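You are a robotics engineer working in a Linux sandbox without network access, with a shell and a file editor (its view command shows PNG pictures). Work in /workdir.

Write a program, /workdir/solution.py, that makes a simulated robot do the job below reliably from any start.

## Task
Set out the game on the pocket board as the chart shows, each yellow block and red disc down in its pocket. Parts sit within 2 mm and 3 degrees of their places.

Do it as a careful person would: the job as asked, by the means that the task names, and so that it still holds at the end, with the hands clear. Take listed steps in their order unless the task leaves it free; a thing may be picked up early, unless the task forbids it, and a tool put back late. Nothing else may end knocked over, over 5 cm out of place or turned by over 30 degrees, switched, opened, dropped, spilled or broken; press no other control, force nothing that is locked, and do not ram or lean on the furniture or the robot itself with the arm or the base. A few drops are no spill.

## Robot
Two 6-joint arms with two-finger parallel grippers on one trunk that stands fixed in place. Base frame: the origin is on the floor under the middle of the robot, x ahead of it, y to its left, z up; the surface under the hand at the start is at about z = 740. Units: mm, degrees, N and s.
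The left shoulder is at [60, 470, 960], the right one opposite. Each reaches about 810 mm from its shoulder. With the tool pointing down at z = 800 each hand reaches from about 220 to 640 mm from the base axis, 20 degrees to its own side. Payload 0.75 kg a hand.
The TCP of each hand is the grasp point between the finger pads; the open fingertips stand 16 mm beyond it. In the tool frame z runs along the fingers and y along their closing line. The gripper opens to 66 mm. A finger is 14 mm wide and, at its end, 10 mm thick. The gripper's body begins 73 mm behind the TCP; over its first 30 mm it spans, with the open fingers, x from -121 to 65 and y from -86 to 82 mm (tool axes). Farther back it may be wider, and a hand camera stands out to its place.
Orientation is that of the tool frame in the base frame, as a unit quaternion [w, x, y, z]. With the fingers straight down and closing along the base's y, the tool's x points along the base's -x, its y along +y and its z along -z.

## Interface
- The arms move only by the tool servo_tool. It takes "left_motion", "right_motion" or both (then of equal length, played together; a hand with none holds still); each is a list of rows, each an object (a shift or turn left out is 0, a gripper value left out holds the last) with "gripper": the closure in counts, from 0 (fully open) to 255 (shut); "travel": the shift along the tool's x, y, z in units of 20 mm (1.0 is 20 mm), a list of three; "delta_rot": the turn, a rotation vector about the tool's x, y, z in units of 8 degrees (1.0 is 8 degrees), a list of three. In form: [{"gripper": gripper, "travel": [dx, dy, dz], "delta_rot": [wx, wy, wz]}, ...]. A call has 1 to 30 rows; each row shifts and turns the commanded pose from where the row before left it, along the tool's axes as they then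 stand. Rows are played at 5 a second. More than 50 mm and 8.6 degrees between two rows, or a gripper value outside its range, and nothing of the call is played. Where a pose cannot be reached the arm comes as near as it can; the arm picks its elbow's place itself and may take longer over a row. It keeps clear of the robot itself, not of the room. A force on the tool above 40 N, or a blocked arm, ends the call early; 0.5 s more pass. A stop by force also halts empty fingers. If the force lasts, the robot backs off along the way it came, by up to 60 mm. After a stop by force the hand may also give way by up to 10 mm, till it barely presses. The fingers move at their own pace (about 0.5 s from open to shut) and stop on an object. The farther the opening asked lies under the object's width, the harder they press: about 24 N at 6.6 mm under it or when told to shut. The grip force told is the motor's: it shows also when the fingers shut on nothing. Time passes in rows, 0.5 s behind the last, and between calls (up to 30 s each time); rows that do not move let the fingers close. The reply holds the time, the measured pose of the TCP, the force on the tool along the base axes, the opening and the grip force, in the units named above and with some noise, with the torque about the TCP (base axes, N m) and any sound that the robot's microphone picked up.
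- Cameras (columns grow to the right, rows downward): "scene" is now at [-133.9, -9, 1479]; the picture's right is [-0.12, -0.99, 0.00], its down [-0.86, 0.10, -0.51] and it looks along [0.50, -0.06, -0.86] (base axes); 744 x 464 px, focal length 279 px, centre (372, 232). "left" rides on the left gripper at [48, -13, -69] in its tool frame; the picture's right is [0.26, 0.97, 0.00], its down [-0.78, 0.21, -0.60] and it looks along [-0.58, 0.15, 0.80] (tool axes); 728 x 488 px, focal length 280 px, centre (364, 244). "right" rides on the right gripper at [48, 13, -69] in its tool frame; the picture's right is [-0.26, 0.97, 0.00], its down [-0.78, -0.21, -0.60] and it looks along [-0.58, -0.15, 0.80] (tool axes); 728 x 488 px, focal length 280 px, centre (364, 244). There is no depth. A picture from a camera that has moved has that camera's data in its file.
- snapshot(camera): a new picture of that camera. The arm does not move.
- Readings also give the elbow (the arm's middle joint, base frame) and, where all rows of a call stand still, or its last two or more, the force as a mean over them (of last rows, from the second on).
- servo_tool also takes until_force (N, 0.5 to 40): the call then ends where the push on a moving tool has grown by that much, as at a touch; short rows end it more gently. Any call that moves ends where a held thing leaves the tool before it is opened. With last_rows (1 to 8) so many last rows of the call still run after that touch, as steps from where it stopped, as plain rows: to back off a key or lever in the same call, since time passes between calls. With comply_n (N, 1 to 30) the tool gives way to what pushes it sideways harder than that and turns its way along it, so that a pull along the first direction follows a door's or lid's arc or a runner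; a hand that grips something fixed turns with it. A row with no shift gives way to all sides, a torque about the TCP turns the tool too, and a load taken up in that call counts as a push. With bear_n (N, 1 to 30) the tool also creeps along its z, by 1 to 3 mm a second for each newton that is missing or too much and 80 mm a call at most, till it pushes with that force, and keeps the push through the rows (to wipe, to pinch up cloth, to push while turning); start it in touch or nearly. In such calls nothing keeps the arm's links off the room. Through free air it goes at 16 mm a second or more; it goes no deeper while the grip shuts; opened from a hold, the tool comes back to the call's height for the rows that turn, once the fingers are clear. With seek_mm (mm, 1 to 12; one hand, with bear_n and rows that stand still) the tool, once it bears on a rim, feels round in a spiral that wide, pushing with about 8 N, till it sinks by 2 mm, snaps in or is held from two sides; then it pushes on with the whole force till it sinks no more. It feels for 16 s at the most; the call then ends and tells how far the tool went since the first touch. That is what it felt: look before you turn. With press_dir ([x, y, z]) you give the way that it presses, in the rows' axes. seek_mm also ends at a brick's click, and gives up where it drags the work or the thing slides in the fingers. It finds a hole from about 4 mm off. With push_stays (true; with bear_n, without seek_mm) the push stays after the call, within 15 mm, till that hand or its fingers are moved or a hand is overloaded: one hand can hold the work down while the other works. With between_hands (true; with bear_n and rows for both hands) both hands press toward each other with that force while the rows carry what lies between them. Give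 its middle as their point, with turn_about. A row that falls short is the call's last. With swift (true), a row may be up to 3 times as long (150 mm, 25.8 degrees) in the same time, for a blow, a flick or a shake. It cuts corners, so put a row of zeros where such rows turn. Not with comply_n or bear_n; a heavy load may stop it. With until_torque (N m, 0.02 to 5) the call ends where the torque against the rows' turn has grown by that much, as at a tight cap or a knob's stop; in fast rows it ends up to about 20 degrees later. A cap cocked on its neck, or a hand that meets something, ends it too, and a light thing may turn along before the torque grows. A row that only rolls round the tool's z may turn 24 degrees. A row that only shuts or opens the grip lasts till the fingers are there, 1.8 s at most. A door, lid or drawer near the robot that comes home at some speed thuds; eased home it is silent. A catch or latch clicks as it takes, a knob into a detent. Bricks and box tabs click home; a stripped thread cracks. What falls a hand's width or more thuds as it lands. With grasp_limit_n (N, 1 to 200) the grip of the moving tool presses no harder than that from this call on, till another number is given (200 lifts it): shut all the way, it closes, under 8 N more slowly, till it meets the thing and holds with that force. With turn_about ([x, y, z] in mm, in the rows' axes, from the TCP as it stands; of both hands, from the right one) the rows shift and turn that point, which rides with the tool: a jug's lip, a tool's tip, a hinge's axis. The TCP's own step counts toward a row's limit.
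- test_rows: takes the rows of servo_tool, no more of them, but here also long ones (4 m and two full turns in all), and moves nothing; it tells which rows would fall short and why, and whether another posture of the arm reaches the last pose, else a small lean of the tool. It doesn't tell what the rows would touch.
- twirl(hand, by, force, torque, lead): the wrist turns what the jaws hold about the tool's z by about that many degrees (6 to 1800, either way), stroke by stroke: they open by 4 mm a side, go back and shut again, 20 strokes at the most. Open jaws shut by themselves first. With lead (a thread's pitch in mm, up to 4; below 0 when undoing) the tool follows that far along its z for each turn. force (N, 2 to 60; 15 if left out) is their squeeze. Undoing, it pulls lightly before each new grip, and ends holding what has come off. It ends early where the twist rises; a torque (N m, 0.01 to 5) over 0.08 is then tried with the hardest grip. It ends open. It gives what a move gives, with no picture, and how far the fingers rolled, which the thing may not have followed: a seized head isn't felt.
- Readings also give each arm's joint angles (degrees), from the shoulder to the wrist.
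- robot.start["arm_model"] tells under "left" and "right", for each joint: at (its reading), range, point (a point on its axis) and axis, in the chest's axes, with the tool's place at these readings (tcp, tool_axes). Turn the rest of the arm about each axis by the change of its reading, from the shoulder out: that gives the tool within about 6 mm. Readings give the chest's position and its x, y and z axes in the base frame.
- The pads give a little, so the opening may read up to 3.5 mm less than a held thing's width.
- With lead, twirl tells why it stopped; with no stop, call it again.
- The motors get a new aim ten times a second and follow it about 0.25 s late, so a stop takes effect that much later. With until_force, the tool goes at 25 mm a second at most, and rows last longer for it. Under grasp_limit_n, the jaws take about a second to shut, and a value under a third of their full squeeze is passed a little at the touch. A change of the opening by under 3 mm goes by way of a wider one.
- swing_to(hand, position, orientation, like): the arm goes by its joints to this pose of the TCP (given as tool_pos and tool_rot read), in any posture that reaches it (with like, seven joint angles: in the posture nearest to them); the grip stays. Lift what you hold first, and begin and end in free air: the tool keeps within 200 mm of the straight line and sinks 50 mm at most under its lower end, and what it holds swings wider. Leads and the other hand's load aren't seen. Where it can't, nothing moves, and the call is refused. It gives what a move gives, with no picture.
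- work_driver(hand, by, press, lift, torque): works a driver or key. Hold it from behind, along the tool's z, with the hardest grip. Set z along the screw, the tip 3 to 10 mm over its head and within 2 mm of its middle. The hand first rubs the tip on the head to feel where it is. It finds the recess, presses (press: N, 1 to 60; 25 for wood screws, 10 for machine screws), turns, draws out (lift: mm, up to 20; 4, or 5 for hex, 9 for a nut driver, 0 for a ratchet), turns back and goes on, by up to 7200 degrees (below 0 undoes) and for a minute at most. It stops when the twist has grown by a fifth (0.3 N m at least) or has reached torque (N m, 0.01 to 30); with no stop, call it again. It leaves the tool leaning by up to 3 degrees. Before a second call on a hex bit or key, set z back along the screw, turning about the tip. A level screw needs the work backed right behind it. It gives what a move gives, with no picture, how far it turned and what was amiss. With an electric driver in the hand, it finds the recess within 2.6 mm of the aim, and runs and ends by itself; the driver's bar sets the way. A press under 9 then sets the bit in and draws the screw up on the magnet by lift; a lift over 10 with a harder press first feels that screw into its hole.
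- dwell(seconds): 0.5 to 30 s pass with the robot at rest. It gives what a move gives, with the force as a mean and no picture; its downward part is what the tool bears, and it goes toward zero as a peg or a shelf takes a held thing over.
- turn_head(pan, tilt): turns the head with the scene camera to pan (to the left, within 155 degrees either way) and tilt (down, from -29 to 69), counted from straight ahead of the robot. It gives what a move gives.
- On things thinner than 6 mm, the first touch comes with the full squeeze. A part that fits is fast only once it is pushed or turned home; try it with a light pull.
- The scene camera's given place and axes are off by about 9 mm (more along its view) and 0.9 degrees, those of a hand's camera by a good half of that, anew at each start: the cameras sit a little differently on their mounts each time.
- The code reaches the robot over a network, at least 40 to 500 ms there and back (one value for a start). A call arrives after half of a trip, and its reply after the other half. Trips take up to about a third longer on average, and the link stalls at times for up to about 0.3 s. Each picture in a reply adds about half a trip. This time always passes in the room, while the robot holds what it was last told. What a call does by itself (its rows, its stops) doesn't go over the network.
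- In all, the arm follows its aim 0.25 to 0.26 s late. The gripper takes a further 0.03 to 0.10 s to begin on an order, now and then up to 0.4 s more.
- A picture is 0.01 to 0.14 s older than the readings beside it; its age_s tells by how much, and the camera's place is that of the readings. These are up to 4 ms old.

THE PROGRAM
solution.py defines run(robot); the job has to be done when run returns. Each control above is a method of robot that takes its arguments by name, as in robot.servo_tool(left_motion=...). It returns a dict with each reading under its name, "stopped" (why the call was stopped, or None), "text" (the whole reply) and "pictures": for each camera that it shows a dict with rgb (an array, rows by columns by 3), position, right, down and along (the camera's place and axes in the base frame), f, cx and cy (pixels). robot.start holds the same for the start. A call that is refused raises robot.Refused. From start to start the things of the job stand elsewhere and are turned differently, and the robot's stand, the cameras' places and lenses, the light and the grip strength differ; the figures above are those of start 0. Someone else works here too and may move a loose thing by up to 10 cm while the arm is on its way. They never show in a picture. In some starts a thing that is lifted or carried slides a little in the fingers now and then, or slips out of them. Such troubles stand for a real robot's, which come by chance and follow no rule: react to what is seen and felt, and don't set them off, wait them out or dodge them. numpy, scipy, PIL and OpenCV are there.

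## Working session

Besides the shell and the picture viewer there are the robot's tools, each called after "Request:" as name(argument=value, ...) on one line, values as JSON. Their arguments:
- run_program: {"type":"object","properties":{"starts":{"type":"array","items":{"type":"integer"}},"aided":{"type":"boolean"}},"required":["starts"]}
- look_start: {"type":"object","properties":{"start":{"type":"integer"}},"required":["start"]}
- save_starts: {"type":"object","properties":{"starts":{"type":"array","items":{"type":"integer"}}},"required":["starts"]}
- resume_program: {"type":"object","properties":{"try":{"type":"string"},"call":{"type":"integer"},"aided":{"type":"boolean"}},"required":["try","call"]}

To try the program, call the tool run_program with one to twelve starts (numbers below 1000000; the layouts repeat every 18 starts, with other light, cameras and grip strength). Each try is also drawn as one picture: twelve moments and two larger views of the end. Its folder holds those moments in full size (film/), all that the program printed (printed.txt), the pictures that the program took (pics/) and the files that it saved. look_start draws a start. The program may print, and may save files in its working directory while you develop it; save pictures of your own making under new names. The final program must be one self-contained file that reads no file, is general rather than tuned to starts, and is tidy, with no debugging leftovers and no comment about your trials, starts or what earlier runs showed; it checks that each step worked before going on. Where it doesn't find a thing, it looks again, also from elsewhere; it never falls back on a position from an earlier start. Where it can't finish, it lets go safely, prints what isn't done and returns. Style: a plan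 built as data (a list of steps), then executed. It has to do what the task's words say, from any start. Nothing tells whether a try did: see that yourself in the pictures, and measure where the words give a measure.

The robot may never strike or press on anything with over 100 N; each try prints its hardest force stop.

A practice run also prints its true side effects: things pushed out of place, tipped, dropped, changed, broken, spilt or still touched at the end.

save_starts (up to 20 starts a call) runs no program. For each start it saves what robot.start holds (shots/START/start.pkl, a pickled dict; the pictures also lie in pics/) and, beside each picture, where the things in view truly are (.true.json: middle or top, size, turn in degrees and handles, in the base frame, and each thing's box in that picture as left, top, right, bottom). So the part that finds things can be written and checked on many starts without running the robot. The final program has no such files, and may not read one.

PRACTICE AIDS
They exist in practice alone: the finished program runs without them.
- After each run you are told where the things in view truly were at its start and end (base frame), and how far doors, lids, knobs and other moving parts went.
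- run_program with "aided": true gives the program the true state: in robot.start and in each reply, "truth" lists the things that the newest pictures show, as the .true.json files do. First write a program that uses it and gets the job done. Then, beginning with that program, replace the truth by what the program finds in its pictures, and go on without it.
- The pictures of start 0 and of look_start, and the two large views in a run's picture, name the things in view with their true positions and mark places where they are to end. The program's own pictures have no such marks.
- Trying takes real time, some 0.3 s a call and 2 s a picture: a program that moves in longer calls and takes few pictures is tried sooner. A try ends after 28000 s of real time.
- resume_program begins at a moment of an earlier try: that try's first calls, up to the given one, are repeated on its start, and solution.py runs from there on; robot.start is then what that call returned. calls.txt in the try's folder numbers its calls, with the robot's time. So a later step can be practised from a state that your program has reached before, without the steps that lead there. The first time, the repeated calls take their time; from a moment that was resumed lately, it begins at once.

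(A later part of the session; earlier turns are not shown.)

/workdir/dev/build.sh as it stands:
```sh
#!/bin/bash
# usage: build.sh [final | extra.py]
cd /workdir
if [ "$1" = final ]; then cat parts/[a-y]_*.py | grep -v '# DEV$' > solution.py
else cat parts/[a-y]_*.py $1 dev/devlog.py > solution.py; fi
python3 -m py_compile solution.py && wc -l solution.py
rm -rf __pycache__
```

```bash
cd /workdir; cat parts/e_calib.py parts/f_pieces.py
```

```text
# ---------------------------------------------------------------- hand-eye calibration

def hand_pose(heading, lean, sideways=0.0):
    """Fingers down, the camera on the side away from the heading, and the tips leaning toward the heading."""
    return turn(2, heading) @ turn(0, sideways) @ turn(1, np.pi - lean)


VIEW_TURNS = hand_pose(*np.radians(list(product(range(0, 360, 15), range(-30, 46, 15), (0, -15, 15)))).T)


class Hand(Arm):
    """An arm that learns from pictures of the board where its fingers and its camera truly are."""

    def __init__(self, robot, side):
        super().__init__(robot, side)
        self.given_mount = inv(self.chain.forward(self.q)) @ camera_pose(robot.start["pictures"][side])
        self.mount = self.given_mount
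        self.sightings = []
        self.load, self.grip, self.grip_width = None, np.eye(4), 0.0
        self.parked = False

    @property
    def shoulder(self):
        return apply(self.base, self.chain.shoulder)

    def carried(self):
        return self.tool() @ self.grip

    def holds(self):
        return -4.5 < self.opening - self.grip_width < 2.5

    def check_load(self):
        if not self.holds():
            raise Trouble(f"a {self.load.kind.name} has slipped from the fingers")

    def reach_down(self, grasp):
        """Lowers the open fingers round a piece, slowly and in stages, so that a touch ends it early."""
        for height, step in ((34, 8), (16, 5), (0, 4)):
            self.move(shift(z=height) @ grasp, step, free=False)
            miss = self.tool()[:3, 3] - grasp[:3, 3] - [0, 0, height]
            note("reach", height, miss, self.force)  # DEV
            if miss[2] > 5 and self.force[2] > 8 or norm(miss[:2]) > 6:
                raise Trouble("the fingers did not get down round a piece")
        if miss[2] > 1.2:
            self.nudge([0, 0, -miss[2]])
            note("reach", self.tool()[:3, 3] - grasp[:3, 3], self.force)  # DEV

    def look(self):
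        picture = self.robot.snapshot(camera=self.side)["pictures"][self.side]
        keep("view", side=self.side, pose=self.tool() @ self.mount, tool=self.tool(), opening=self.opening, grip=self.grip, f=picture["f"])  # DEV
        return View(picture, self.tool() @ self.mount, fingers_at(self.tool(), self.opening))

    def look_near_board(self, solids):
        """Takes a picture and corrects the arm's model for the present posture by what shows of the board."""
        view = self.look()
        fit = fit_board(view, np.eye(4), spread(1.5, 0.4), (5, 3, 2, 2), solids)
        note("board", fit.sought, fit.agreeing, to_six(fit.pose) / spread(1, 1))  # DEV
        if fit.agreeing > 50 and fit.share > 0.5:
            view.pose, self.local = inv(fit.pose) @ view.pose, inv(fit.pose) @ self.local
        return view

    def sight_board(self):
        """Looks for the board and, if it shows well, refits the arm's model. Gives the view, or None."""
        view = self.look()
        score, pose = search_board(view, 60, 10)
        fit = fit_board(view, pose, spread(20, 6), (14, 8, 4, 2, 2))
        note("sight", self.side, "%.2f" % score, fit.sought, fit.agreeing, to_six(fit.pose) / spread(1, 1))  # DEV
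        if score < 0.4 or fit.agreeing < 200 or fit.share < 0.6:
            return None
        view.pose = inv(fit.pose) @ view.pose
        covariance = inv(fit.information) + np.diag(spread(0.2, 0.06) ** 2)
        self.sightings.append((self.q, view.pose, np.linalg.cholesky(inv(covariance)).T))
        self.refit()
        return view

    def refit(self):
        """Least squares for the arm's stand, its joints' zeros and the camera's mount."""
        joints, cameras, weights = map(np.array, zip(*self.sightings))
        stand = self.base @ shift(*self.chain.shoulder)
        if len(joints) == 1:
            self.first_stand = stand
        deviations = np.r_[spread(30, 1.5), np.radians([1, 1.5, 1.5, 3, 3, 3]), spread(6, 0.4)]

        def model(x):
            x = x * deviations
            base = self.first_stand @ to_pose(x[:6]) @ shift(*-self.chain.shoulder)
            return base, x[6:12], shift(*x[12:15]) @ self.given_mount @ to_pose(np.r_[0, 0, 0, x[15:]])

        def misses(x):
            base, offsets, mount = model(x)
            boards = to_six(base @ self.chain.forward(joints + offsets) @ mount @ inv(cameras))
            return np.r_[(weights @ boards[..., None]).ravel(), x]

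        result = least_squares(misses, np.zeros(18), loss="soft_l1", f_scale=2.0)
        self.base, self.offsets, self.mount = model(result.x)

    def aimed_at(self, point, distance):
        """Tool poses within reach from which the camera sees the point clear of the fingers."""
        poses = VIEW_TURNS.copy()
        poses[:, :3, 3] = point - poses[:, :3, :3] @ apply(self.mount, distance * np.array([0, -0.37, 0.93]))
        return poses[self.margin(poses) > 6]

    def most_varied(self, poses, count):
        """Those poses whose joint angles differ most from one another and from the sightings so far."""
        joints = self.joints(poses)
        scaled = joints * [1, 1, 1, 1, 1, 0.3]
        gaps = np.min([norm(scaled - q * [1, 1, 1, 1, 1, 0.3], axis=1) for q, _, _ in self.sightings], 0)
        chosen = []
        for _ in range(count):
            chosen.append(gaps.argmax())
            gaps = np.minimum(gaps, norm(scaled - scaled[chosen[-1]], axis=1))
        return poses[sorted(chosen, key=lambda k: joints[k, 5])]


# ---------------------------------------------------------------- pieces in pictures

def spot_patches(view, kind, explained=()):
    """Places where a patch of the kind's colour and size shows beside the explained solids, as (strength, point)."""
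    step, scale = 3.0, 15.0
    plane = np.stack(np.meshgrid(np.arange(-330, 460, step), np.arange(-540, 540, step), kind.height / 2,
                                 indexing="ij"), -1)[:, :, 0]
    open_to_view = 1 - cv2.dilate(view.cover(explained), np.ones((7, 7), np.uint8))
    shown = view.sample(np.minimum(view.purity(kind.colour), 0.25) * 4 * open_to_view, plane)
    smooth = cv2.GaussianBlur(shown, (0, 0), scale / step)
    xx, xy, yy = (cv2.Sobel(smooth, -1, *order, scale=-(scale / step) ** 2 / 4) for order in ((2, 0), (1, 1), (0, 2)))
    bump = (xx + yy) / 2 - np.hypot((xx - yy) / 2, xy)
    peaks = (bump == maximum_filter(bump, 21)) & (bump > 0.05)
    return sorted(zip(bump[peaks], plane[peaks]), key=lambda patch: -patch[0])


class Finder:
    """Fits pieces of one kind to a view, in which other pieces may stand in the way."""

    def __init__(self, view, kind, others):
        self.view, self.kind, self.others = view, kind, others
        self.shown = np.clip(view.purity(kind.colour) * 14 - 0.8, -0.8, 1).astype(np.float32)
        alike = view.cover([(solid, place) for solid, place in others if solid in kind.parts + kind.studs])
        self.evidence = np.where(self.shown > 0, self.shown * (1 - cv2.dilate(alike, np.ones((3, 3), np.uint8))),
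                                 self.shown * np.where(view.cover(view.blockers(others)), 0.15, 1)).astype(np.float32)

    def edges(self, pose):
        """The outline of the piece against its background and the creases round its top faces."""
        view, kind = self.view, self.kind
        eye, found = apply(inv(pose), view.eye), []
        for part in kind.parts:
            rays = part.points - eye
            facing = [(rays * faces).sum(1) < 0 for faces in (part.first, part.second)]
            outline = facing[0] != facing[1]
            wanted = outline | (facing[0] & facing[1] & (part.second[:, 2] > 0.5))
            points, outline, outward = part.points[wanted], outline[wanted], (part.first + part.second)[wanted]
            clear = ~view.hidden(apply(pose, points), [*self.others, (BOARD_CORE, np.eye(4))])
            for other in kind.parts + kind.studs:
                if other is not part:
                    near = points + 0.3 * outward * [1, 1, 0]
                    clear &= ~np.where(outline, other.cuts(eye, near, 0.1, beyond=True), other.cuts(eye, near, 0.1))
            found.append(np.array([points, part.tangents[wanted], outward * outline[:, None]])[:, clear])
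        return np.concatenate(found, 1)

    def outline(self, pose):
        edges = self.edges(pose)
        return edges[:, edges[2].any(1)]

    def pixel(self, pose):
        """How many mm a pixel spans at the piece."""
        return norm(Piece(self.kind, pose).middle - self.view.eye) / self.view.focal

    def slide(self, pose, span):
        """Slides the piece level, by span at most, till it covers the most evidence. Gives that sum and the pose."""
        piece = Piece(self.kind, pose)
        mask = self.view.cover(piece.solids())
        x, y, w, h = cv2.boundingRect(mask)
        if not w:
            return 0.0, pose
        pad = int(span / self.pixel(pose)) + 1
        window = np.pad(self.evidence, pad)[y:y + h + 2 * pad, x:x + w + 2 * pad]
        sums = cv2.matchTemplate(window, mask[y:y + h, x:x + w].astype(np.float32), cv2.TM_CCORR)
        _, best, _, at = cv2.minMaxLoc(sums)
        middle = self.view.ground(self.view.project(piece.middle) + at - pad, piece.middle[2])
        return best, shift(*(middle - piece.middle)) @ pose

    def settle(self, start, pivot, deviations, guess=None):
        """Fits the piece, first to the patch of its colour and then to the finer edges, and rates the fit."""
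        view, pixel = self.view, self.pixel(start)
        radii = np.round(np.array([5, 4, 3, 2, 1.2]) / pixel).clip(2)
        rough = fit_edges(view, self.shown, self.outline, start, deviations, radii, 0.08, (0.5, 0.2), pivot, guess)
        fit = fit_edges(view, view.colours[self.kind.colour], self.edges, start, deviations, (2, 1.5, 1.5), 2.5,
                        self.kind.swell, pivot, rough.pose)
        mask = view.cover(Piece(self.kind, fit.pose).solids())
        inner, near, far = (cv2.dilate(mask, np.ones((size, size), np.uint8)) > 0 for size in (1, 5, 5 + int(8 / pixel)))
        flaws = np.maximum(-self.evidence[inner], 0).sum() + np.maximum(self.evidence[far & ~near], 0).sum()
        fit.match = 1 - flaws / max(np.maximum(self.evidence[inner], 0).sum(), 1)
        return fit

    def held(self, tool, grip):
        """Fits the piece between the fingers, where it can slide and swivel."""
        pivot, deviations = inv(grip) @ shift(3, 0, 10), spread((4, 1, 3), (0.7, 5, 0.7))
        starts = tool @ grip @ pivot @ turn(1, np.radians([0, -9, 9, -20, 20, -33, 33])) @ inv(pivot)
        return max((self.settle(start, pivot, deviations, self.slide(start, 10)[1]) for start in starts),
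                   key=lambda fit: fit.merit)

    def starts(self, near, stance):
        """Rough poses, in this stance, for the piece that lies near a point."""
        kind, upright = self.kind, tilt_of(stance) == 0
        yaws = np.radians(range(0, 180 if upright else 360, 180 if upright and kind is DISC else 12))
        for span in (30, 8):
            place = shift(*near[:2])
            place[2, 3] = kind.mouth - 1 if over_board(place) else 0
            matches = [self.slide(place @ turn(2, yaw) @ stance, span) for yaw in yaws]
            poses = [pose for _, pose in sorted(matches, key=lambda match: -match[0])]
            near = Piece(kind, poses[0]).middle
        across = [pose for pose in poses if abs(np.trace(inv(poses[0]) @ pose) - 2) < 1]
        seats = [seat_pose(kind, np.round(near[:2] / PITCH)) @ turn(2, yaw) for yaw in (0, np.pi / 2)[:len(yaws)]]
        return poses[:1] + across[:1] + (seats if upright and over_board(place) else [])

    def locate(self, near):
        """Measures the piece that lies near this point. Gives None if there is none.

        A piece is taken to rest flat in one of its stances, unless it fits clearly better when it may lean.
        """
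        free_yaw = 8 if self.kind is BLOCK else 0.01
        manners = ((spread((4, 4, 0.8), (0.7, 0.7, free_yaw)), 0.0), (spread(8, (10, 10, free_yaw)), 0.08))
        best, merit = Fit(np.eye(4)), 0.8
        for stance in self.kind.stances:
            pivot = shift(z=self.kind.height / 2) @ inv(stance) @ shift(*stance[:3, 3])
            for start, (deviations, handicap) in product(self.starts(near, stance), manners):
                fit = self.settle(start, pivot, deviations)
                if fit.agreeing > 30 and fit.merit - handicap > merit:
                    best, merit = fit, fit.merit - handicap
            if merit > 1.55:
                break
        note("locate", self.kind.colour, Piece(self.kind, best.pose).middle - [0, 0, self.kind.height / 2], "tilt %.1f yaw %.1f d %.0f sought %d share %.2f match %.2f%s" % (np.degrees(tilt_of(best.pose)), np.degrees(yaw_of(best.pose)), self.pixel(best.pose) * 280, best.sought, best.share, best.match, " loose" * (merit != best.merit)))  # DEV
        return Piece(self.kind, best.pose) if best.agreeing else None


# ---------------------------------------------------------------- the chart

CHART_HEIGHT = 92.0
CHART_SHAPE = Solid([(x, y, z) for y in (-205, 115) for x, z in ((-115, 0), (-115, 8), (120, 0), (120, 108))])


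def quarter_turned(cells, turns):
    return np.round(np.asarray(cells) @ turn(2, turns * np.pi / 2)[:2, :2].T, 6)


def stripe_turns(view, frame):
    """Quarter turns from the near side of a 3 by 3 grid to the side that bears the blue stripe."""
    near_side = np.stack(np.meshgrid(np.linspace(-1.8, -1.5, 7), np.linspace(-0.8, 0.8, 9)), -1)
    return int(np.argmax([view.sample(view.colours["blue"], quarter_turned(near_side, turns) @ frame[:2] + frame[2])
                          .max(1).mean() for turns in range(4)]))


def read_chart(view):
    """Finds the grid of nine red and yellow marks. Gives the kind for each cell and the chart's pose, or None."""
    kinds, pixels = [], np.zeros((0, 2))
    for kind in KINDS:
        _, _, stats, middles = cv2.connectedComponentsWithStats((view.purity(kind.colour) > 0.2).astype(np.uint8))
        marks = middles[1:][stats[1:, cv2.CC_STAT_AREA] > 25]
        kinds, pixels = kinds + [kind] * len(marks), np.vstack([pixels, marks])
    points, grid = view.ground(pixels, CHART_HEIGHT / 2), np.c_[CELLS, np.ones(9)]
    for middle in points if len(points) >= 9 else ():
        nine = np.argsort(norm(points - middle, axis=1))[:9]
        rows = nine[np.argsort(points[nine, 0])].reshape(3, 3)
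        order = np.take_along_axis(rows, np.argsort(points[rows, 1]), 1).ravel()
        frame = np.linalg.lstsq(grid, points[order], rcond=None)[0]
        if abs(grid @ frame - points[order]).max() < 0.15 * norm(frame[1]) and not over_board(shift(*middle)):
            turns = stripe_turns(view, np.array([[PITCH, 0, 0], [0, PITCH, 0], [0, 0, BOARD_TOP]])) - stripe_turns(view, frame)
            cells = quarter_turned(CELLS, turns).astype(int).tolist()
            pose = shift(*points[order[4], :2]) @ turn(2, np.arctan2(-frame[1, 0], frame[1, 1]))
            return {tuple(cell): kinds[k] for cell, k in zip(cells, order)}, pose
    return None
```

```bash
cd /workdir; cat parts/g_table.py
```

```text
# ---------------------------------------------------------------- holds and room

# Styles of holding an upright piece: lean and skew in degrees, and how many mm short of its axis the pads stay.
PLAIN_STYLES = [(lean, 0, 0) for lean in (-20, -10, 0, 10, 20, 28, 35, 41, 47, 52)]
FAR_STYLES = [(52, side * skew, short) for side in (-1, 1) for skew, short in ((8, 3), (14, 3), (14, 8))]
STYLES = {DISC: PLAIN_STYLES, BLOCK: PLAIN_STYLES + FAR_STYLES}
PAD = np.array(list(product(np.linspace(-3, 11, 8), [0], np.linspace(-10, 16, 27))))
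PAD_MIDDLE = shift(4, 0, 10)
ALL_LEANS = np.radians(range(-180, 180, 6))
LANDING_TURNS = hand_pose(*np.radians(list(product(range(0, 360, 30), range(-40, 53, 4)))).T)
TRAVEL_HEIGHT = 88.0
PICK_PLAY, RELEASE_PLAY = 16.0, 9.0


def headings_of(kind):
    return turn(2, np.linspace(0, 2 * np.pi, len(kind.widths), endpoint=False))


def upright_holds(kind):
    """Tool poses in a piece's frame by heading and style, and how awkward each is."""
    holds = []
    for lean, skew, short in STYLES[kind]:
        leaning = hand_pose(0, np.radians(lean))
        pad = apply(leaning, PAD)
        lowest = pad[:, 2].min()
        tips = max(kind.tips, min(lean / 2 - 1, kind.height - 13))
        touching = pad[pad[:, 2] < lowest + min(kind.height - tips, 16)]
        holds.append(turn(2, np.radians(skew)) @ shift(-touching[:, 0].mean() - short, 0, tips - lowest) @ leaning)
    return headings_of(kind)[:, None] @ np.array(holds), abs(np.array(STYLES[kind]))[:, 1:].sum(1) / 4


def toppled_holds(kind):
    """Like upright_holds, but from all round. The fingers cannot get at a block's narrow part past its foot."""
    holds = headings_of(kind)[:, None] @ shift(z=0.66 * kind.height) @ hand_pose(0, ALL_LEANS) @ inv(PAD_MIDDLE)
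    narrow = np.array(kind.widths)[:, None] < max(kind.widths)
    return holds, np.where(narrow & (abs(ALL_LEANS) > np.pi / 2), np.inf, 0)


UPRIGHT_HOLDS = {kind: upright_holds(kind) for kind in KINDS}
TOPPLED_HOLDS = {kind: toppled_holds(kind) for kind in KINDS}


def grip_after_closing(piece, tool):
    """The piece's pose in the tool's frame once the pads have centred it and turned it square to themselves."""
    grip = inv(tool) @ piece.pose
    middle = shift(z=piece.kind.height / 2)
    closing = grip[1, :3] * [1, 1, 0]
    if piece.kind is BLOCK:
        closing[abs(closing).argmin()] = 0
    closing /= norm(closing)
    grip = grip @ middle @ to_pose(np.r_[0, 0, 0, np.cross(closing, grip[1, :3])])
    grip[1, 3] = 0
    return grip @ inv(middle)


def lifted(tools, height=TRAVEL_HEIGHT):
    out = tools.copy()
    out[..., 2, 3] = np.maximum(out[..., 2, 3], height)
    return out


def hover_of(tools):
    """Poses from which the camera sees what the fingers are about to take."""
    return lifted(tools @ shift(z=-60))


def openings_for(piece):
    """How far the fingers open, for each heading, to go down round a piece."""
    return np.minimum(np.array(piece.kind.widths) + (RELEASE_PLAY if over_board(piece.pose) else PICK_PLAY), FULL_OPENING)


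def clearance(points, obstacles):
    """The least distance, up to 40 mm, from each set of points to the obstacles."""
    gaps = np.full(points.shape[:-1], 40.0)
    for solid, place in obstacles:
        local = apply(inv(place), points)
        near = ((local > solid.corners.min(0) - 40) & (local < solid.corners.max(0) + 40)).all(-1)
        gaps[near] = np.minimum(gaps[near], solid.distance(local[near]))
    return gaps.min(-1)


@dataclass
class Table:
    """What is known of the things on the table, and the tool poses at which something has gone wrong."""
    wanted: dict = field(default_factory=dict)
    fixtures: list = field(default_factory=list)
    pieces: list = field(default_factory=list)
    failures: list = field(default_factory=list)

    def obstacles(self, but=None, board=True):
        hulls = [solid for piece in self.pieces if piece is not but for solid in piece.hull()]
        return self.fixtures + hulls + [(BOARD_SHAPE, np.eye(4))] * board

    def outlines(self, but=None):
        return [solid for piece in self.pieces if piece.promise == 1 and piece is not but for solid in piece.solids()]

    def is_placed(self, piece):
        return any(kind is piece.kind and piece.sits_in(cell) for cell, kind in self.wanted.items())

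    def is_astray(self, piece):
        return over_board(piece.pose) and not self.is_placed(piece)

    def loose_pieces(self):
        return [piece for piece in self.pieces if piece.known and not self.is_placed(piece)]

    def open_cells(self):
        return [cell for cell, kind in self.wanted.items()
                if not any(piece.known and piece.kind is kind and piece.sits_in(cell) for piece in self.pieces)]

    def lacking(self, kind):
        """How many pieces of this kind are still to be found."""
        return list(self.wanted.values()).count(kind) - sum(piece.known and piece.kind is kind for piece in self.pieces)

    def room(self, tools, opening, but=None):
        """Clearance of a gripper that moves above the things."""
        return clearance(np.concatenate(gripper_points(tools, opening), -2), self.obstacles(but))

    def rate(self, hand, tools, openings, piece, place):
        """Costs of the tool poses that hold the piece at this place; infinite where there is no reach or no room."""
        margin = np.min([hand.margin(poses) for poses in (tools, lifted(tools), hover_of(tools))], 0)
        usable, costs = (margin > 1) & (abs(tools[..., 2, 1]) < 0.25), np.full(margin.shape, np.inf)
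        tools, floor = tools[usable], BOARD_TOP if over_board(place) else 0
        fingers, body = gripper_points(tools, np.broadcast_to(openings, margin.shape)[usable])
        obstacles = self.obstacles(piece, board=not floor)
        gaps = np.min([clearance(fingers, obstacles), clearance(body, obstacles) - 3, body[..., 2].min(-1) - floor], 0)
        fits = (gaps > 1.5) & (fingers[..., 2].min(-1) > floor)
        leans = np.degrees(np.arcsin(tools[:, 2, 0]))
        failures = sum(norm(tools - failed, axis=1) @ [1, 1, 1, 0.01] < 0.8 for failed in self.failures)
        costs[usable] = (((leans + 8) / 15) ** 2 + np.maximum(40 / margin[usable] - 2.5, 0) + 10 * failures
                         + np.where(fits, (np.maximum(11 - gaps, 0) / 2.5) ** 2, np.inf))
        return costs

    def grasps(self, hand, piece, place=None):
        """Tool poses by heading and style, and their costs, for taking the piece or for putting it at a place."""
        kind = piece.kind
        there = piece if place is None else Piece(kind, place)
        holds, strain = TOPPLED_HOLDS[kind] if there.toppled else UPRIGHT_HOLDS[kind]
        frame = there.pose
        if not there.toppled:
            height = there.middle[2] - kind.height / 2
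            if over_board(frame):
                height, strain = max(height, BOARD_TOP + 2 - kind.tips), 20 * strain
            frame = shift(*there.middle[:2], height) @ turn(2, yaw_of(frame))
        openings = openings_for(piece) if place is None else np.array(kind.widths) + RELEASE_PLAY
        return frame @ holds, strain + self.rate(hand, frame @ holds, openings[:, None], piece, there.pose)

    def style_costs(self, hand, piece, place=None):
        if place is not None and any(other.gap_to(place[:3, 3]) < 52 for other in self.pieces if other is not piece):
            return np.full(len(STYLES[piece.kind]), np.inf)
        return self.grasps(hand, piece, place)[1].min(0)

    def free_spots(self, piece, distance):
        """Clear places on the table beside the board, those of least distance(point) first."""
        points = np.array(list(product(range(-200, 241, 25), range(-225, 226, 25), [1.0])))
        points = points[clearance(points[:, None], self.obstacles(piece)) >= 40]
        return [shift(*point[:2]) for point in sorted(points, key=distance)
                if all(other.gap_to(point) > 75 for other in self.pieces if other is not piece)]

    def landing(self, hand, piece, grip, width):
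        """The best pose, with its cost, in which to set a held piece down beside the board.

        If the hand cannot lean far enough to stand it up, it is laid so that a fresh hold can do that.
        """
        kind, best = piece.kind, (np.inf, None)
        poses = LANDING_TURNS @ grip
        poses[:, :3, 3] = -poses[:, :3, 2] * kind.height / 2
        poses[:, 2, 3] -= apply(poses, np.vstack([solid.corners for solid in kind.hull]))[..., 2].min(1)
        tilts = np.degrees(tilt_of(poses))
        for spot in self.free_spots(piece, lambda point: abs(norm((point - hand.shoulder)[:2]) - 470))[:36:3]:
            radial = Piece(kind, spot).bearing(hand.shoulder)
            lying = 50 + ((tilts - 95) / 8) ** 2 + 20 * abs(poses[:, :2, 2] @ radial)
            stance = np.where(tilts < 25, (tilts / 7) ** 2, np.where(abs(tilts - 95) < 22, lying, np.inf))
            stance[tilts > 175] = 100
            places, stance = spot @ poses[stance < np.inf], stance[stance < np.inf]
            costs = stance + self.rate(hand, places @ inv(grip), width + RELEASE_PLAY, piece, spot)
            if len(costs) and costs.min() < best[0]:
                best = (costs.min(), places[costs.argmin()])
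        return best

    def holds_toward(self, hand, piece, place):
        """Like grasps, with the cost of going on to the place; or, with no place, of setting the piece aside."""
        tools, costs = self.grasps(hand, piece)
        if place is not None:
            return tools, costs + self.style_costs(hand, piece, place)
        onward = np.full(costs.shape, np.inf)
        for hold in zip(*np.unravel_index(np.argsort(costs, axis=None)[:32], costs.shape)):
            if costs[hold] < np.inf:
                grip = grip_after_closing(piece, tools[hold])
                onward[hold] = self.landing(hand, piece, grip, piece.kind.widths[hold[0]])[0]
        return tools, costs + onward


# ---------------------------------------------------------------- the plan

RELAY_COST = 25.0


def plan_relay(table, hands, piece, target):
    """Two carries by way of a free spot, for a piece that no hand can take straight to its target."""
    picks = [table.style_costs(hand, piece) for hand in hands]
    places = [table.style_costs(hand, piece, target) for hand in hands]
    spots = table.free_spots(piece, lambda point: max(norm(point - hand.shoulder) for hand in hands))[:24:2]
    best, carries = np.inf, []
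    for spot, yaw in product(spots, np.radians([0, 45] if piece.kind is BLOCK else [0])):
        spot = spot @ turn(2, yaw)
        there = [table.style_costs(hand, piece, spot) for hand in hands]
        first, second = np.add(picks, there).min(1), np.add(there, places).min(1)
        if first.min() + second.min() < best:
            best = first.min() + second.min()
            carries = [(hands[first.argmin()], spot), (hands[second.argmin()], target)]
    return best, carries


def plan_next(table, hands):
    """The next piece to be placed and its carries as (hand, place): discs before blocks, far cells before near."""
    loose = [piece for piece in table.loose_pieces() if not piece.toppled]
    cells = sorted(table.open_cells(), key=lambda cell: (KINDS.index(table.wanted[cell]), -cell[0]))
    targets = [seat_pose(table.wanted[cell], cell) for cell in cells]
    picks = [[table.style_costs(hand, piece) for hand in hands] for piece in loose]
    costs = np.full((len(cells), len(loose), len(hands)), np.inf)
    ranks = np.full(costs.shape[:2], 1e6)
    for (i, cell), (j, piece) in product(enumerate(cells), enumerate(loose)):
        if piece.kind is table.wanted[cell]:
            costs[i, j] = np.add(picks[j], [table.style_costs(hand, piece, targets[i]) for hand in hands]).min(1)
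            relayed = RELAY_COST + min(np.min(picks[j]), 100)
            ranks[i, j] = min(costs[i, j].min(), relayed) + piece.gap_to(targets[i][:3, 3]) / 200
    for i, j in zip(*linear_sum_assignment(ranks)):
        best, carries = costs[i, j].min(), [(hands[costs[i, j].argmin()], targets[i])]
        if best > RELAY_COST and loose[j].kind is table.wanted[cells[i]]:
            relay, two = plan_relay(table, hands, loose[j], targets[i])
            best, carries = (relay, two) if relay + RELAY_COST / 2 < best else (best, carries)
        if best < np.inf:
            note("next", loose[j].kind.colour, loose[j].pose[:2, 3], cells[i], "%.1f" % best, [(hand.side, place[:2, 3]) for hand, place in carries])  # DEV
            return loose[j], carries
    return None, []


def plan_carries(table, hands):
    """The steps that fill the open cells, worked out on a copy of the table."""
    originals = {replace(piece): piece for piece in table.pieces}
    trial, steps = replace(table, pieces=list(originals)), []
    while True:
        piece, carries = plan_next(trial, hands)
        if piece is None:
            return steps
        for hand, place in carries:
            steps += [("pick", hand, originals[piece], place),
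                      ("insert" if over_board(place) else "set_down", hand, place),
                      ("check", hand, originals[piece])]
            piece.pose = place


def plan_setting_aside(table, hands, pieces):
    """The steps that take the first of these pieces that can be got at to a free spot, upright if possible."""
    for piece in pieces:
        costs = [table.holds_toward(hand, piece, None)[1].min() for hand in hands]
        note("aside", piece.kind.colour, piece.middle, costs)  # DEV
        if min(costs) < np.inf:
            hand = hands[np.argmin(costs)]
            return [("pick", hand, piece, None), ("set_aside", hand), ("check", hand, piece)]
    return []


def plan_work(table, hands):
    """Toppled pieces are stood up first. If nothing can be placed, pieces are moved to where they are handier."""
    loose = sorted(table.loose_pieces(), key=lambda piece: not over_board(piece.pose))
    return (plan_setting_aside(table, hands, [piece for piece in loose if piece.toppled])
            or plan_carries(table, hands)
            or plan_setting_aside(table, hands, loose if table.open_cells() else []))
```

```bash
cd /workdir; cat parts/h_job.py; cat dev/devlog.py dev/lib.py
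```

```text
# ---------------------------------------------------------------- the steps

HEAD_POSES = [(0, 50), (20, 50), (-20, 50), (0, 38), (0, 62)]
SWEEP_POINTS = [(-130, 200), (170, 200), (0, 1), (170, -200), (-130, -200)]
RUN_UP = np.radians([1.0, 0, 0, 1.5, 0, 1.5])
INSERTION_TRIES = 20
ROUNDS = 40


class Job:
    """The steps that a plan is made of. Each raises Trouble when it has not worked."""

    def __init__(self, robot):
        self.robot, self.table = robot, Table()
        self.hands = [Hand(robot, side) for side in ("left", "right")]
        self.scene_base = np.eye(4)

    def execute(self, plan):
        for action, *arguments in plan:
            action in ("inspect", "sweep", "recover", "park") or note("--", _Robot.calls, action, *[getattr(a, "side", None) or (a.kind.colour + str(a.pose[:2, 3]) if isinstance(a, Piece) else a[:2, 3] if np.ndim(a) == 2 else a) for a in arguments])  # DEV
            getattr(self, action)(*arguments)

    # -------- getting about

    def travel(self, hand, goal):
        """Takes the hand to a pose above the things, the other hand having made way."""
        for other in self.hands:
            if other is not hand:
                self.park(other)
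        hand.parked = False
        self.cross(hand, goal)

    def cross(self, hand, goal):
        hand.local = np.eye(4)
        for height in TRAVEL_HEIGHT + np.array([0, 30, 60, 100, 140]):
            stops = [lifted(hand.tool(), height), lifted(goal, height)]
            if self.table.room(hand.tool(hand.line(*stops, 15)), hand.opening, hand.load).min() > 20:
                break
        stops = [stop for stop, end in zip(stops, (hand.tool(), goal)) if stop[2, 3] > end[2, 3] + 5]
        for stop in stops + [goal]:
            hand.move(stop, step=25 if hand.load else 35)

    def park(self, hand):
        if not hand.parked:
            self.cross(hand, hand.base @ shift(300, 400 * np.sign(hand.chain.shoulder[1]), 1050) @ hand_pose(0, 0))
            hand.parked = True

    def viewpoints(self, hand, point, distance, room=20):
        poses = hand.aimed_at(point, distance)
        return poses[(self.table.room(poses, FULL_OPENING) > room) & (poses[:, 2, 3] > 75)]

    def go_to_see(self, hand, piece, distance, room=20):
        """Takes the hand to an upright pose that shows the piece from a new side. Tells whether there is one."""
        poses = self.viewpoints(hand, piece.middle, distance, room)
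        if len(poses):
            joints, bearings = hand.joints(poses), piece.bearing((poses @ hand.mount)[:, :3, 3])
            costs = (30 * (1 + poses[:, 2, 2]) + np.maximum(20 - hand.chain.margin(joints), 0) / 5
                     + abs(joints - hand.q)[:, 5] + 5 * np.maximum(bearings @ piece.seen_from, 0))
            self.travel(hand, poses[costs.argmin()])
        return len(poses) > 0

    # -------- looking

    def scene_view(self):
        picture = self.robot.snapshot(camera="scene")["pictures"]["scene"]
        keep("view", side="scene", pose=self.scene_base @ camera_pose(picture), f=picture["f"])  # DEV
        return View(picture, self.scene_base @ camera_pose(picture))

    def find_board_and_chart(self):
        for pan, tilt in HEAD_POSES:
            self.robot.turn_head(pan=pan, tilt=tilt)
            self.scene_base = shift(-450, 0, -TABLE_HEIGHT)
            view = self.scene_view()
            score, rough = search_board(view, 340, 30)
            board = fit_board(view, rough, spread((5, 5, 0.01), (0.01, 0.01, 2)), (2, 1.5)).pose
            self.scene_base, view.pose = inv(board) @ self.scene_base, inv(board) @ view.pose
            chart = read_chart(view) if score > 0.6 else None
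            note("scene", score, to_six(inv(self.scene_base)) / spread(1, 1), chart and ("".join(k.colour[0] for _, k in sorted(chart[0].items())), to_six(chart[1]) / spread(1, 1)))  # DEV
            if chart:
                self.table.wanted = chart[0]
                self.table.fixtures = [(CHART_SHAPE, chart[1]), (ROBOT_STAND, self.scene_base)]
                for hand in self.hands:
                    hand.base = self.scene_base
                return
        raise Trouble("the board and the chart were not found")

    def calibrate(self, hand):
        centre = Piece(DISC, seat_pose(DISC, (0, 0)))
        if not any(self.go_to_see(hand, centre, distance, room=39) and hand.sight_board() for distance in (260, 320, 220)):
            raise Trouble(f"the {hand.side} camera does not find the board")
        for _ in range(3):
            for pose in hand.most_varied(self.viewpoints(hand, centre.middle, 220, room=35), 6 - len(hand.sightings)):
                self.travel(hand, pose)
                hand.sight_board()
        if len(hand.sightings) < 4:
            raise Trouble(f"the {hand.side} camera does not see the board well enough")
        self.table.fixtures[1] = (ROBOT_STAND, hand.base)

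    def patches(self, view, explained=()):
        """The patches of colour, other than the chart's marks, that may be pieces."""
        chart, place = self.table.fixtures[0]
        return [Piece(kind, shift(*point[:2]), promise=strength - norm(point) / 2000)
                for kind in KINDS for strength, point in spot_patches(view, kind, explained)
                if not chart.cuts(apply(inv(place), view.eye), apply(inv(place), point[None]), -8)[0]]

    def add_patches(self, patches):
        for patch in patches:
            if not any(piece.kind is patch.kind and piece.gap_to(patch.middle) < 28 for piece in self.table.pieces):
                self.table.pieces.append(patch)

    def survey(self):
        """Looks the table over with the head camera; a piece that no longer shows has to be measured anew."""
        patches = self.patches(self.scene_view())
        self.table.pieces = [piece for piece in self.table.pieces if piece.promise == 1]
        for piece in self.table.pieces:
            piece.known &= any(patch.kind is piece.kind and patch.gap_to(piece.middle) < 28 for patch in patches)
        self.add_patches(patches)
        note("survey", *["%s%s%.2f%s" % (p.kind.colour[0], p.pose[:2, 3].round(), p.promise, "K" * int(p.known)) for p in self.table.pieces if p.promise > 0])  # DEV

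    def sweep(self, hand, point):
        """Looks with a hand's camera for pieces that the head camera does not show."""
        if any(self.table.lacking(kind) > 0 for kind in KINDS) and self.go_to_see(hand, Piece(DISC, shift(*point)), 280):
            self.add_patches(self.patches(hand.look(), self.table.outlines()))

    def measure(self, view, piece):
        """Brings what is known of a piece up to date. Tells whether it is there."""
        found = Finder(view, piece.kind, self.table.outlines(piece)).locate(piece.middle)
        piece.known = found is not None
        if found:
            piece.pose, piece.promise, piece.seen_from = found.pose, 1.0, found.bearing(view.eye)
            self.table.pieces = [other for other in self.table.pieces if other is piece or other.kind is not piece.kind
                                 or other.gap_to(piece.middle) > (12 if other.promise == 1 else 35)]
        return piece.known

    def inspect(self, piece):
        """Takes a close look at a piece or patch, and a second one if that shows no piece or one that sits amiss."""
        table = self.table
        if piece.known or piece not in table.pieces or table.lacking(piece.kind) <= 0:
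            return
        hand, found = min(self.hands, key=lambda hand: norm(piece.middle - hand.shoulder)), False
        for distance in (170, 190):
            if not self.go_to_see(hand, piece, distance):
                continue
            view = hand.look_near_board(table.outlines())
            piece.seen_from = piece.bearing(view.eye)
            found |= self.measure(view, piece)
            if piece.known and not table.is_astray(piece):
                self.measure_neighbours(view)
                return
        piece.known = found
        if not found:
            table.pieces.remove(piece)

    def measure_neighbours(self, view):
        for piece in self.table.pieces:
            new_side = piece.bearing(view.eye) @ piece.seen_from < 0.5
            if piece in self.table.pieces and not piece.known and new_side and view.shows_well(piece.middle):
                piece.known = self.measure(view, piece) and not (piece.toppled or self.table.is_astray(piece))

    def doubt(self):
        for piece in self.table.pieces:
            piece.known = False

    # -------- handling

    def best_hold(self, hand, piece, place):
        """The tool's pose, the opening on the way down and the piece's width between the pads."""
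        tools, costs = self.table.holds_toward(hand, piece, place)
        costs = costs + 0.3 * abs(hand.joints(tools) - hand.q)[..., 5]
        heading, style = np.unravel_index(costs.argmin(), costs.shape)
        if costs[heading, style] == np.inf:
            raise Trouble(f"there is no way to take a {piece.kind.name}")
        note("hold", heading, style, "lean %.0f cost %.1f" % (-np.degrees(np.arcsin(tools[heading, style][2, 0])), costs[heading, style]))  # DEV
        return tools[heading, style], openings_for(piece)[heading], piece.kind.widths[heading]

    def look_before_taking(self, hand, piece):
        """Makes sure that the piece is still there and that no other one has turned up beside it."""
        table, expected = self.table, piece.middle
        view = hand.look_near_board(table.outlines())
        if not self.measure(view, piece) or piece.gap_to(expected) > 15:
            piece.known = False
            raise Trouble(f"a {piece.kind.name} is not where it was")
        for patch in self.patches(view, table.outlines()):
            if patch.gap_to(expected) < 100 and Finder(view, patch.kind, table.outlines()).locate(patch.middle):
                self.doubt()
                raise Trouble(f"a {patch.kind.name} has turned up in a new place")

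    def pick(self, hand, piece, place):
        """Takes the piece with a hold that also suits the place it is to go to, and lifts it."""
        grasp, opening, width = self.best_hold(hand, piece, place)
        hand.set_opening(opening)
        self.travel(hand, hover_of(grasp))
        was_toppled = piece.toppled
        self.look_before_taking(hand, piece)
        if piece.toppled != was_toppled or self.table.is_placed(piece):
            raise Trouble(f"a {piece.kind.name} lies otherwise than it seemed")
        grasp, opening, width = self.best_hold(hand, piece, place)
        piece.known = False
        self.table.failures.append(grasp)
        hand.set_opening(opening)
        hand.move(lifted(grasp, TRAVEL_HEIGHT - 10), step=10)
        hand.reach_down(grasp)
        hand.set_opening(0)
        note("width", hand.opening)  # DEV
        hand.grip, hand.grip_width = grip_after_closing(piece, hand.tool()), width
        if not hand.holds():
            hand.set_opening(max(opening, hand.opening + 5))
            raise Trouble(f"the fingers did not close well on a {piece.kind.name}")
        self.table.failures.pop()
        hand.load = piece
        hand.move(lifted(hand.tool()), step=10)
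        hand.check_load()

    def cost_of_putting(self, hand, places):
        return self.table.rate(hand, places @ inv(hand.grip), hand.grip_width + RELEASE_PLAY, hand.load, places[0])

    def carry(self, hand, place):
        """Brings the load over a place, at the best of the headings that are alike there. Gives that pose."""
        places = place @ headings_of(hand.load.kind)
        costs = self.cost_of_putting(hand, places) + 0.3 * abs(hand.joints(places @ inv(hand.grip)) - hand.q)[:, 5]
        if costs.min() == np.inf:
            raise Trouble(f"there is no way to put down a {hand.load.kind.name}")
        note("carry", "cost %.1f margin %.0f" % (costs.min(), hand.margin(places[costs.argmin()] @ inv(hand.grip))))  # DEV
        self.travel(hand, lifted(places[costs.argmin()] @ inv(hand.grip)))
        hand.check_load()
        return places[costs.argmin()]

    def measure_grip(self, hand):
        """Sees the board and the load in one picture. Tells whether the load was made out."""
        piece = hand.load
        piece.pose = hand.carried()
        view = hand.look_near_board(self.table.outlines())
        fit = Finder(view, piece.kind, self.table.outlines(piece)).held(hand.tool(), hand.grip)
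        note("in hand", fit.sought, "%.2f %.2f" % (fit.share, fit.match), to_six(inv(hand.carried()) @ fit.pose) / spread(1, 1))  # DEV
        if fit.merit > 0.9:
            hand.grip = inv(hand.tool()) @ fit.pose
        return fit.merit > 0.9

    def insert(self, hand, place):
        """Lines the load up just over its pocket and lowers it; after a touch on the rim it starts afresh."""
        kind = hand.load.kind
        place = self.carry(hand, place)
        depth, bias, measured = kind.mouth - kind.seat, np.zeros(2), False

        def over(height):
            return shift(*bias, height) @ place @ inv(hand.grip)

        def miss():
            hand.check_load()
            return hand.carried()[:3, 3] - place[:3, 3]

        for attempt in range(INSERTION_TRIES):
            if attempt:
                hand.move(shift(z=12) @ hand.tool(), step=4, free=False)
                hand.move(hand.tool(hand.joints(over(46)) + RUN_UP), step=10)
                hand.move(over(46), step=3)
            hand.move(over(22), step=8)
            if not measured:
                measured = self.measure_grip(hand)
                if self.cost_of_putting(hand, place[None])[0] == np.inf:
                    raise Trouble(f"a {kind.name} has shifted too far in the fingers")
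                if tilt_of(hand.carried()) > np.radians(4) or norm(miss()[:2]) > 4:
                    continue
            hand.move(over(depth + 2.5), step=2.5, free=False)
            off = miss()
            note("gate", attempt, off, hand.force, bias)  # DEV
            if hand.force[2] > 6:
                measured = False
            elif abs(off[:2]).max() > kind.tolerance + 0.05 * attempt:
                bias = np.clip(bias - 0.4 * off[:2], -2, 2)
            else:
                hand.nudge([*-0.6 * off[:2], depth - 3.5 - off[2]])
                note("lower", miss(), hand.force)  # DEV
                for _ in range(2):
                    if miss()[2] > 1 and hand.force[2] < 5:
                        hand.nudge([0, 0, -2])
                        note("push", miss(), hand.force)  # DEV
                if miss()[2] < depth - 2.5:
                    return self.let_go(hand)
                measured = False
        self.table.failures.append(over(0))
        raise Trouble(f"a {kind.name} does not go into its pocket")

    def lower_onto_table(self, hand, place):
        hand.move(shift(z=20) @ place @ inv(hand.grip), step=8)
        hand.move(place @ inv(hand.grip), step=3, free=False)
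        for _ in range(3):
            if hand.force[2] < 4 and hand.carried()[2, 3] > place[2, 3] - 2:
                hand.nudge([0, 0, -2])
        note("down", hand.carried()[:3, 3] - place[:3, 3], hand.force)  # DEV
        self.let_go(hand)

    def set_down(self, hand, place):
        self.measure_grip(hand)
        self.lower_onto_table(hand, self.carry(hand, place))

    def set_aside(self, hand):
        self.measure_grip(hand)
        cost, place = self.table.landing(hand, hand.load, hand.grip, hand.opening)
        if place is None:
            raise Trouble(f"there is no free spot for a {hand.load.kind.name}")
        note("landing", "cost %.1f tilt %.0f" % (cost, np.degrees(tilt_of(place))), place[:3, 3])  # DEV
        self.travel(hand, lifted(place @ inv(hand.grip)))
        self.lower_onto_table(hand, place)

    def let_go(self, hand):
        hand.relax()
        hand.load.pose, hand.load = hand.carried(), None
        hand.set_opening(hand.opening + RELEASE_PLAY)
        hand.move(shift(z=15) @ hand.tool(), step=3, free=False)
        hand.move(lifted(hand.tool()), step=10)

    def check(self, hand, piece):
        """Makes sure that the piece which the hand has just let go lies as it should."""
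        expected = piece.middle
        hand.set_opening(FULL_OPENING)
        hand.move(lifted(shift(*expected - hand.tool()[:3, 3]) @ hand.tool() @ shift(z=-70)), step=10)
        there = self.measure(hand.look_near_board(self.table.outlines()), piece) and piece.gap_to(expected) < 15
        piece.known = there and not piece.toppled and not self.table.is_astray(piece)
        if not piece.known:
            raise Trouble(f"a {piece.kind.name} does not lie as it should yet")

    def recover(self, hand):
        """Frees the hand after trouble: what it still holds is set down on a clear spot."""
        if hand.parked:
            return
        hand.relax()
        if hand.load and hand.opening < 4:
            self.table.pieces.remove(hand.load)
            hand.load = None
            self.doubt()
        hand.move(lifted(hand.tool()), step=8, free=False)
        hand.reset_command()
        if hand.load:
            self.set_aside(hand)

    # -------- plans

    def plan_clearing(self):
        return [(action, hand) for action in ("recover", "park") for hand in self.hands]

    def plan_set_up(self):
        steps = [] if self.table.wanted else [("find_board_and_chart",)]
        return steps + [("survey",)] + [("calibrate", hand) for hand in self.hands if len(hand.sightings) < 4]

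    def plan_inspection(self):
        """Close looks at the most promising patches, side by side, and then at the others."""
        table = self.table
        patches = sorted((piece for piece in table.pieces if not piece.known), key=lambda piece: -piece.promise)
        likely = [piece for kind in KINDS for piece in [p for p in patches if p.kind is kind][:max(table.lacking(kind), 0)]]
        likely.sort(key=lambda piece: piece.middle[1])
        return [("inspect", piece) for piece in likely + [piece for piece in patches if piece not in likely]]

    def plan_sweep(self):
        return [("sweep", self.hands[point[1] < 0], point) for point in SWEEP_POINTS]


def run(robot):
    job, verified = Job(robot), False
    for _ in range(ROUNDS):
        try:
            for planner in (job.plan_clearing, job.plan_set_up, job.plan_inspection, job.plan_sweep, job.plan_inspection):
                job.execute(planner())
            plan = plan_work(job.table, job.hands)
            if not plan and verified:
                break
            verified = False
            job.execute(plan)
            if not plan or not job.table.open_cells():
                job.doubt()
                verified = True
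        except (Trouble, robot.Refused) as trouble:
            print(f"Looking again: {trouble}.")
            note("TROUBLE", _Robot.calls, trouble)  # DEV
    job.execute(job.plan_clearing())
    left = job.table.open_cells()
    print(f"Not done: {left}" if left or not job.table.wanted else "The game is set out.")

# ---- development only
import pickle as _pickle, traceback as _tb
_LOG = []
MOVES = []
_TXT = open('notes.txt', 'w')
np.set_printoptions(suppress=True, precision=2, linewidth=220)


def note(*a):
    print(*a, file=_TXT, flush=True)


def keep(tag, **kw):
    _LOG.append(dict(tag=tag, call=_Robot.calls, **kw))


class _Robot:
    calls = 0

    def __init__(self, robot):
        self._r = robot
        self.start = robot.start
        self.Refused = robot.Refused
        self.last = robot.start
        self.truth = robot.start.get('truth')
        keep('start', reply={k: v for k, v in robot.start.items() if k != 'pictures'})

    def __getattr__(self, name):
        def call(**kw):
            r = getattr(self._r, name)(**kw)
            _Robot.calls += 1
            if 'time_s' in r:
                self.last = r
            if r.get('pictures'):
                self.truth = r.get('truth')
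            keep(name, kw={k: v for k, v in kw.items() if 'motion' not in k}, reply={k: v for k, v in r.items() if k != 'pictures' and (k != 'truth' or r.get('pictures')) and (k != 'text' or r.get('stopped') or 'sound' in r['text'] or 'hear' in r['text'])})
            if r.get('stopped'):
                note('STOP', _Robot.calls, r['text'][:400].replace(chr(10), ' | '))
            if r.get('pictures') and self.truth and kw.get('camera') == 'scene':
                note('truth', *['%s%s' % (t['name'][:1], (*map(int, t['centre']), int(t['yaw']), t['tilt'])) for t in self.truth if t['name'] in ('thick disc', 'glued block', 'game chart')])
            return r
        return call


_inner = run


def run(robot):
    try:
        _inner(_Robot(robot))
    except Exception:
        note(_tb.format_exc())
        print(_tb.format_exc()[-600:])
    finally:
        _pickle.dump(MOVES, open('moves.pkl', 'wb'))
        _pickle.dump(_LOG, open('log.pkl', 'wb'))
import glob,pickle
exec(''.join(open(f).read() for f in sorted(glob.glob('/workdir/parts/[a-y]_*.py'))))
note=print
keep=lambda *a,**k:None
MOVES=[]
np.set_printoptions(suppress=True,precision=2,linewidth=200)
def draw(view,solids=(),points=None,gamma=.7,col=(0,255,0)):
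    o=(255*(view.rgb/255.)**gamma).astype('u1').copy()
    for s in solids:
        cs,_=cv2.findContours(view.cover([s]),cv2.RETR_EXTERNAL,cv2.CHAIN_APPROX_NONE); cv2.drawContours(o,cs,-1,col,1)
    if points is not None:
        for u in view.project(points): cv2.circle(o,tuple(np.round(u).astype(int).tolist()),1,(0,0,255),-1)
    return o
def sheet(ims,cols,out='/tmp/o.png',scale=1):
    ims=list(ims); h=max(i.shape[0] for i in ims); w=max(i.shape[1] for i in ims)
    ims=[np.pad(i,((0,h-i.shape[0]),(0,w-i.shape[1]),(0,0))) for i in ims]
    while len(ims)%cols: ims.append(ims[0]*0)
    o=np.vstack([np.hstack(ims[i:i+cols]) for i in range(0,len(ims),cols)])
    cv2.imwrite(out,cv2.resize(o,None,fx=scale,fy=scale,interpolation=cv2.INTER_AREA if scale<1 else cv2.INTER_CUBIC)[...,::-1])
import json,os
def load(run):
    """views of a run: list of dict(call,side,view(),truth,...)"""
    d=glob.glob(f'/workdir/runs/{run}*')[0]
    L=pickle.load(open(d+'/log.pkl','rb'))
    files=[f for f in sorted(glob.glob(d+'/pics/*.png'),key=lambda f:int(os.path.basename(f).split('_')[0])) if not os.path.basename(f).startswith('000')]
    out=[];k=0
    for i,e in enumerate(L):
        if e['tag']=='view':
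            e=dict(e); e['file']=files[k]; k+=1; e['truth']=L[i-1]['reply'].get('truth'); assert e['side'] in e['file'],(e['file'],e['side'])
            out.append(e)
    return out
def view_of(e):
    rgb=cv2.imread(e['file'])[...,::-1].copy(); h,w=rgb.shape[:2]
    return View(dict(rgb=rgb,f=e['f'],cx=w/2,cy=h/2),e['pose'].copy(),fingers_at(e['tool'],e['opening']) if 'tool' in e else ())
def crop(v,piece,edges=True,size=110,z=3):
    c=np.round(v.project(piece.middle)).astype(int)
    o=(255*(v.rgb/255.)**.7).astype('u1'); y=np.repeat(np.clip(v.colours[piece.kind.colour]*2+30,0,255).astype('u1')[...,None],3,2)
    res=[]
    for im in (o,y):
        im=np.pad(im,((size,size),(size,size),(0,0)))[c[1]:c[1]+2*size,c[0]:c[0]+2*size]
        im=cv2.resize(im,None,fx=z,fy=z,interpolation=cv2.INTER_CUBIC)
        m=Finder(v,piece.kind,[]).edges(piece.pose)
        for u,f in zip(v.project(apply(piece.pose,m[0])),m[2]):
            cv2.circle(im,tuple(np.round((u-c+size+.5)*z).astype(int).tolist()),1,(0,255,0) if f.any() else (255,0,255),-1)
        res.append(im)
    return res

def truths(e,board):
    out=[]
    for t in e['truth'] or []:
        k=BLOCK if t['name']=='glued block' else DISC if t['name']=='thick disc' else None
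        if k:
            c=np.array(t['centre'])-[*board,740]
            p=Piece(k,shift(*c)@turn(2,np.radians(t['yaw']))@shift(z=-k.height/2),True); p.tilt=t['tilt']; out.append(p)
    return out
```

```bash
cd /workdir; dev/build.sh
```

```text
1598 solution.py
```

Request:
run_program(starts=[0], aided=true)

```text
start 0: the program ran to its end; ended at 120 s after 43 calls; force stops 0; side effects: none; picture: runs/016_start0/film.png
truly, at the start (base frame, mm): glued block middle [458.0, -331.0, 759.0], turned -166.0 degrees; thick disc middle [388.0, -244.0, 746.0], turned 50.0 degrees; glued block middle [381.0, 162.0, 759.0], turned 64.0 degrees; glued block middle [487.0, -113.0, 759.0], turned 36.0 degrees; thick disc middle [230.0, -310.0, 746.0], turned 17.0 degrees; thick disc middle [477.0, 95.0, 746.0], turned -68.0 degrees; thick disc middle [301.0, 117.0, 746.0], turned 173.0 degrees; glued block middle [309.0, -227.0, 759.0], turned 87.0 degrees; glued block middle [396.0, 43.0, 759.0], turned -17.0 degrees; game chart middle [646.0, -114.0, 786.0], turned -88.0 degrees; yellow plug middle [381.0, 335.0, 746.0], turned -90.0 degrees; yellow lead middle [271.0, 365.0, 743.0]; yellow plug middle [381.0, 395.0, 746.0], turned -90.0 degrees
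truly, at the end (base frame, mm): glued block middle [458.0, -331.0, 759.0], turned -166.0 degrees; thick disc middle [388.0, -244.0, 746.0], turned 50.0 degrees; glued block middle [381.0, 162.0, 759.0], turned 64.0 degrees; glued block middle [487.0, -113.0, 759.0], turned 36.0 degrees; thick disc middle [230.0, -310.0, 746.0], turned 17.0 degrees; thick disc middle [477.0, 95.0, 746.0], turned -68.0 degrees; thick disc middle [301.0, 117.0, 746.0], turned 173.0 degrees; glued block middle [309.0, -227.0, 759.0], turned 87.0 degrees; glued block middle [396.0, 43.0, 759.0], turned -17.0 degrees; game chart middle [646.0, -114.0, 786.0], turned -88.0 degrees; yellow lead middle [271.0, 365.0, 743.0]; yellow plug middle [381.0, 395.0, 746.0], turned -90.0 degrees; yellow plug middle [381.0, 335.0, 746.0], turned -90.0 degrees
%d share %.2f match %.2f%s" % (np.degrees(tilt_of(best.pose)), np.degrees(yaw_of(best.pose)), self.pixel(best.pose) * 280, best.sought, best.share, best.match, " loose" * (merit != best.merit)))  # DEV
                                                                                                                                                                                                                                                                                                          ~~~~~~~~~^~~~~~~~~~~~~~~~~~~~~~~
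TypeError: can't multiply sequence by non-int of type 'numpy.bool'
```

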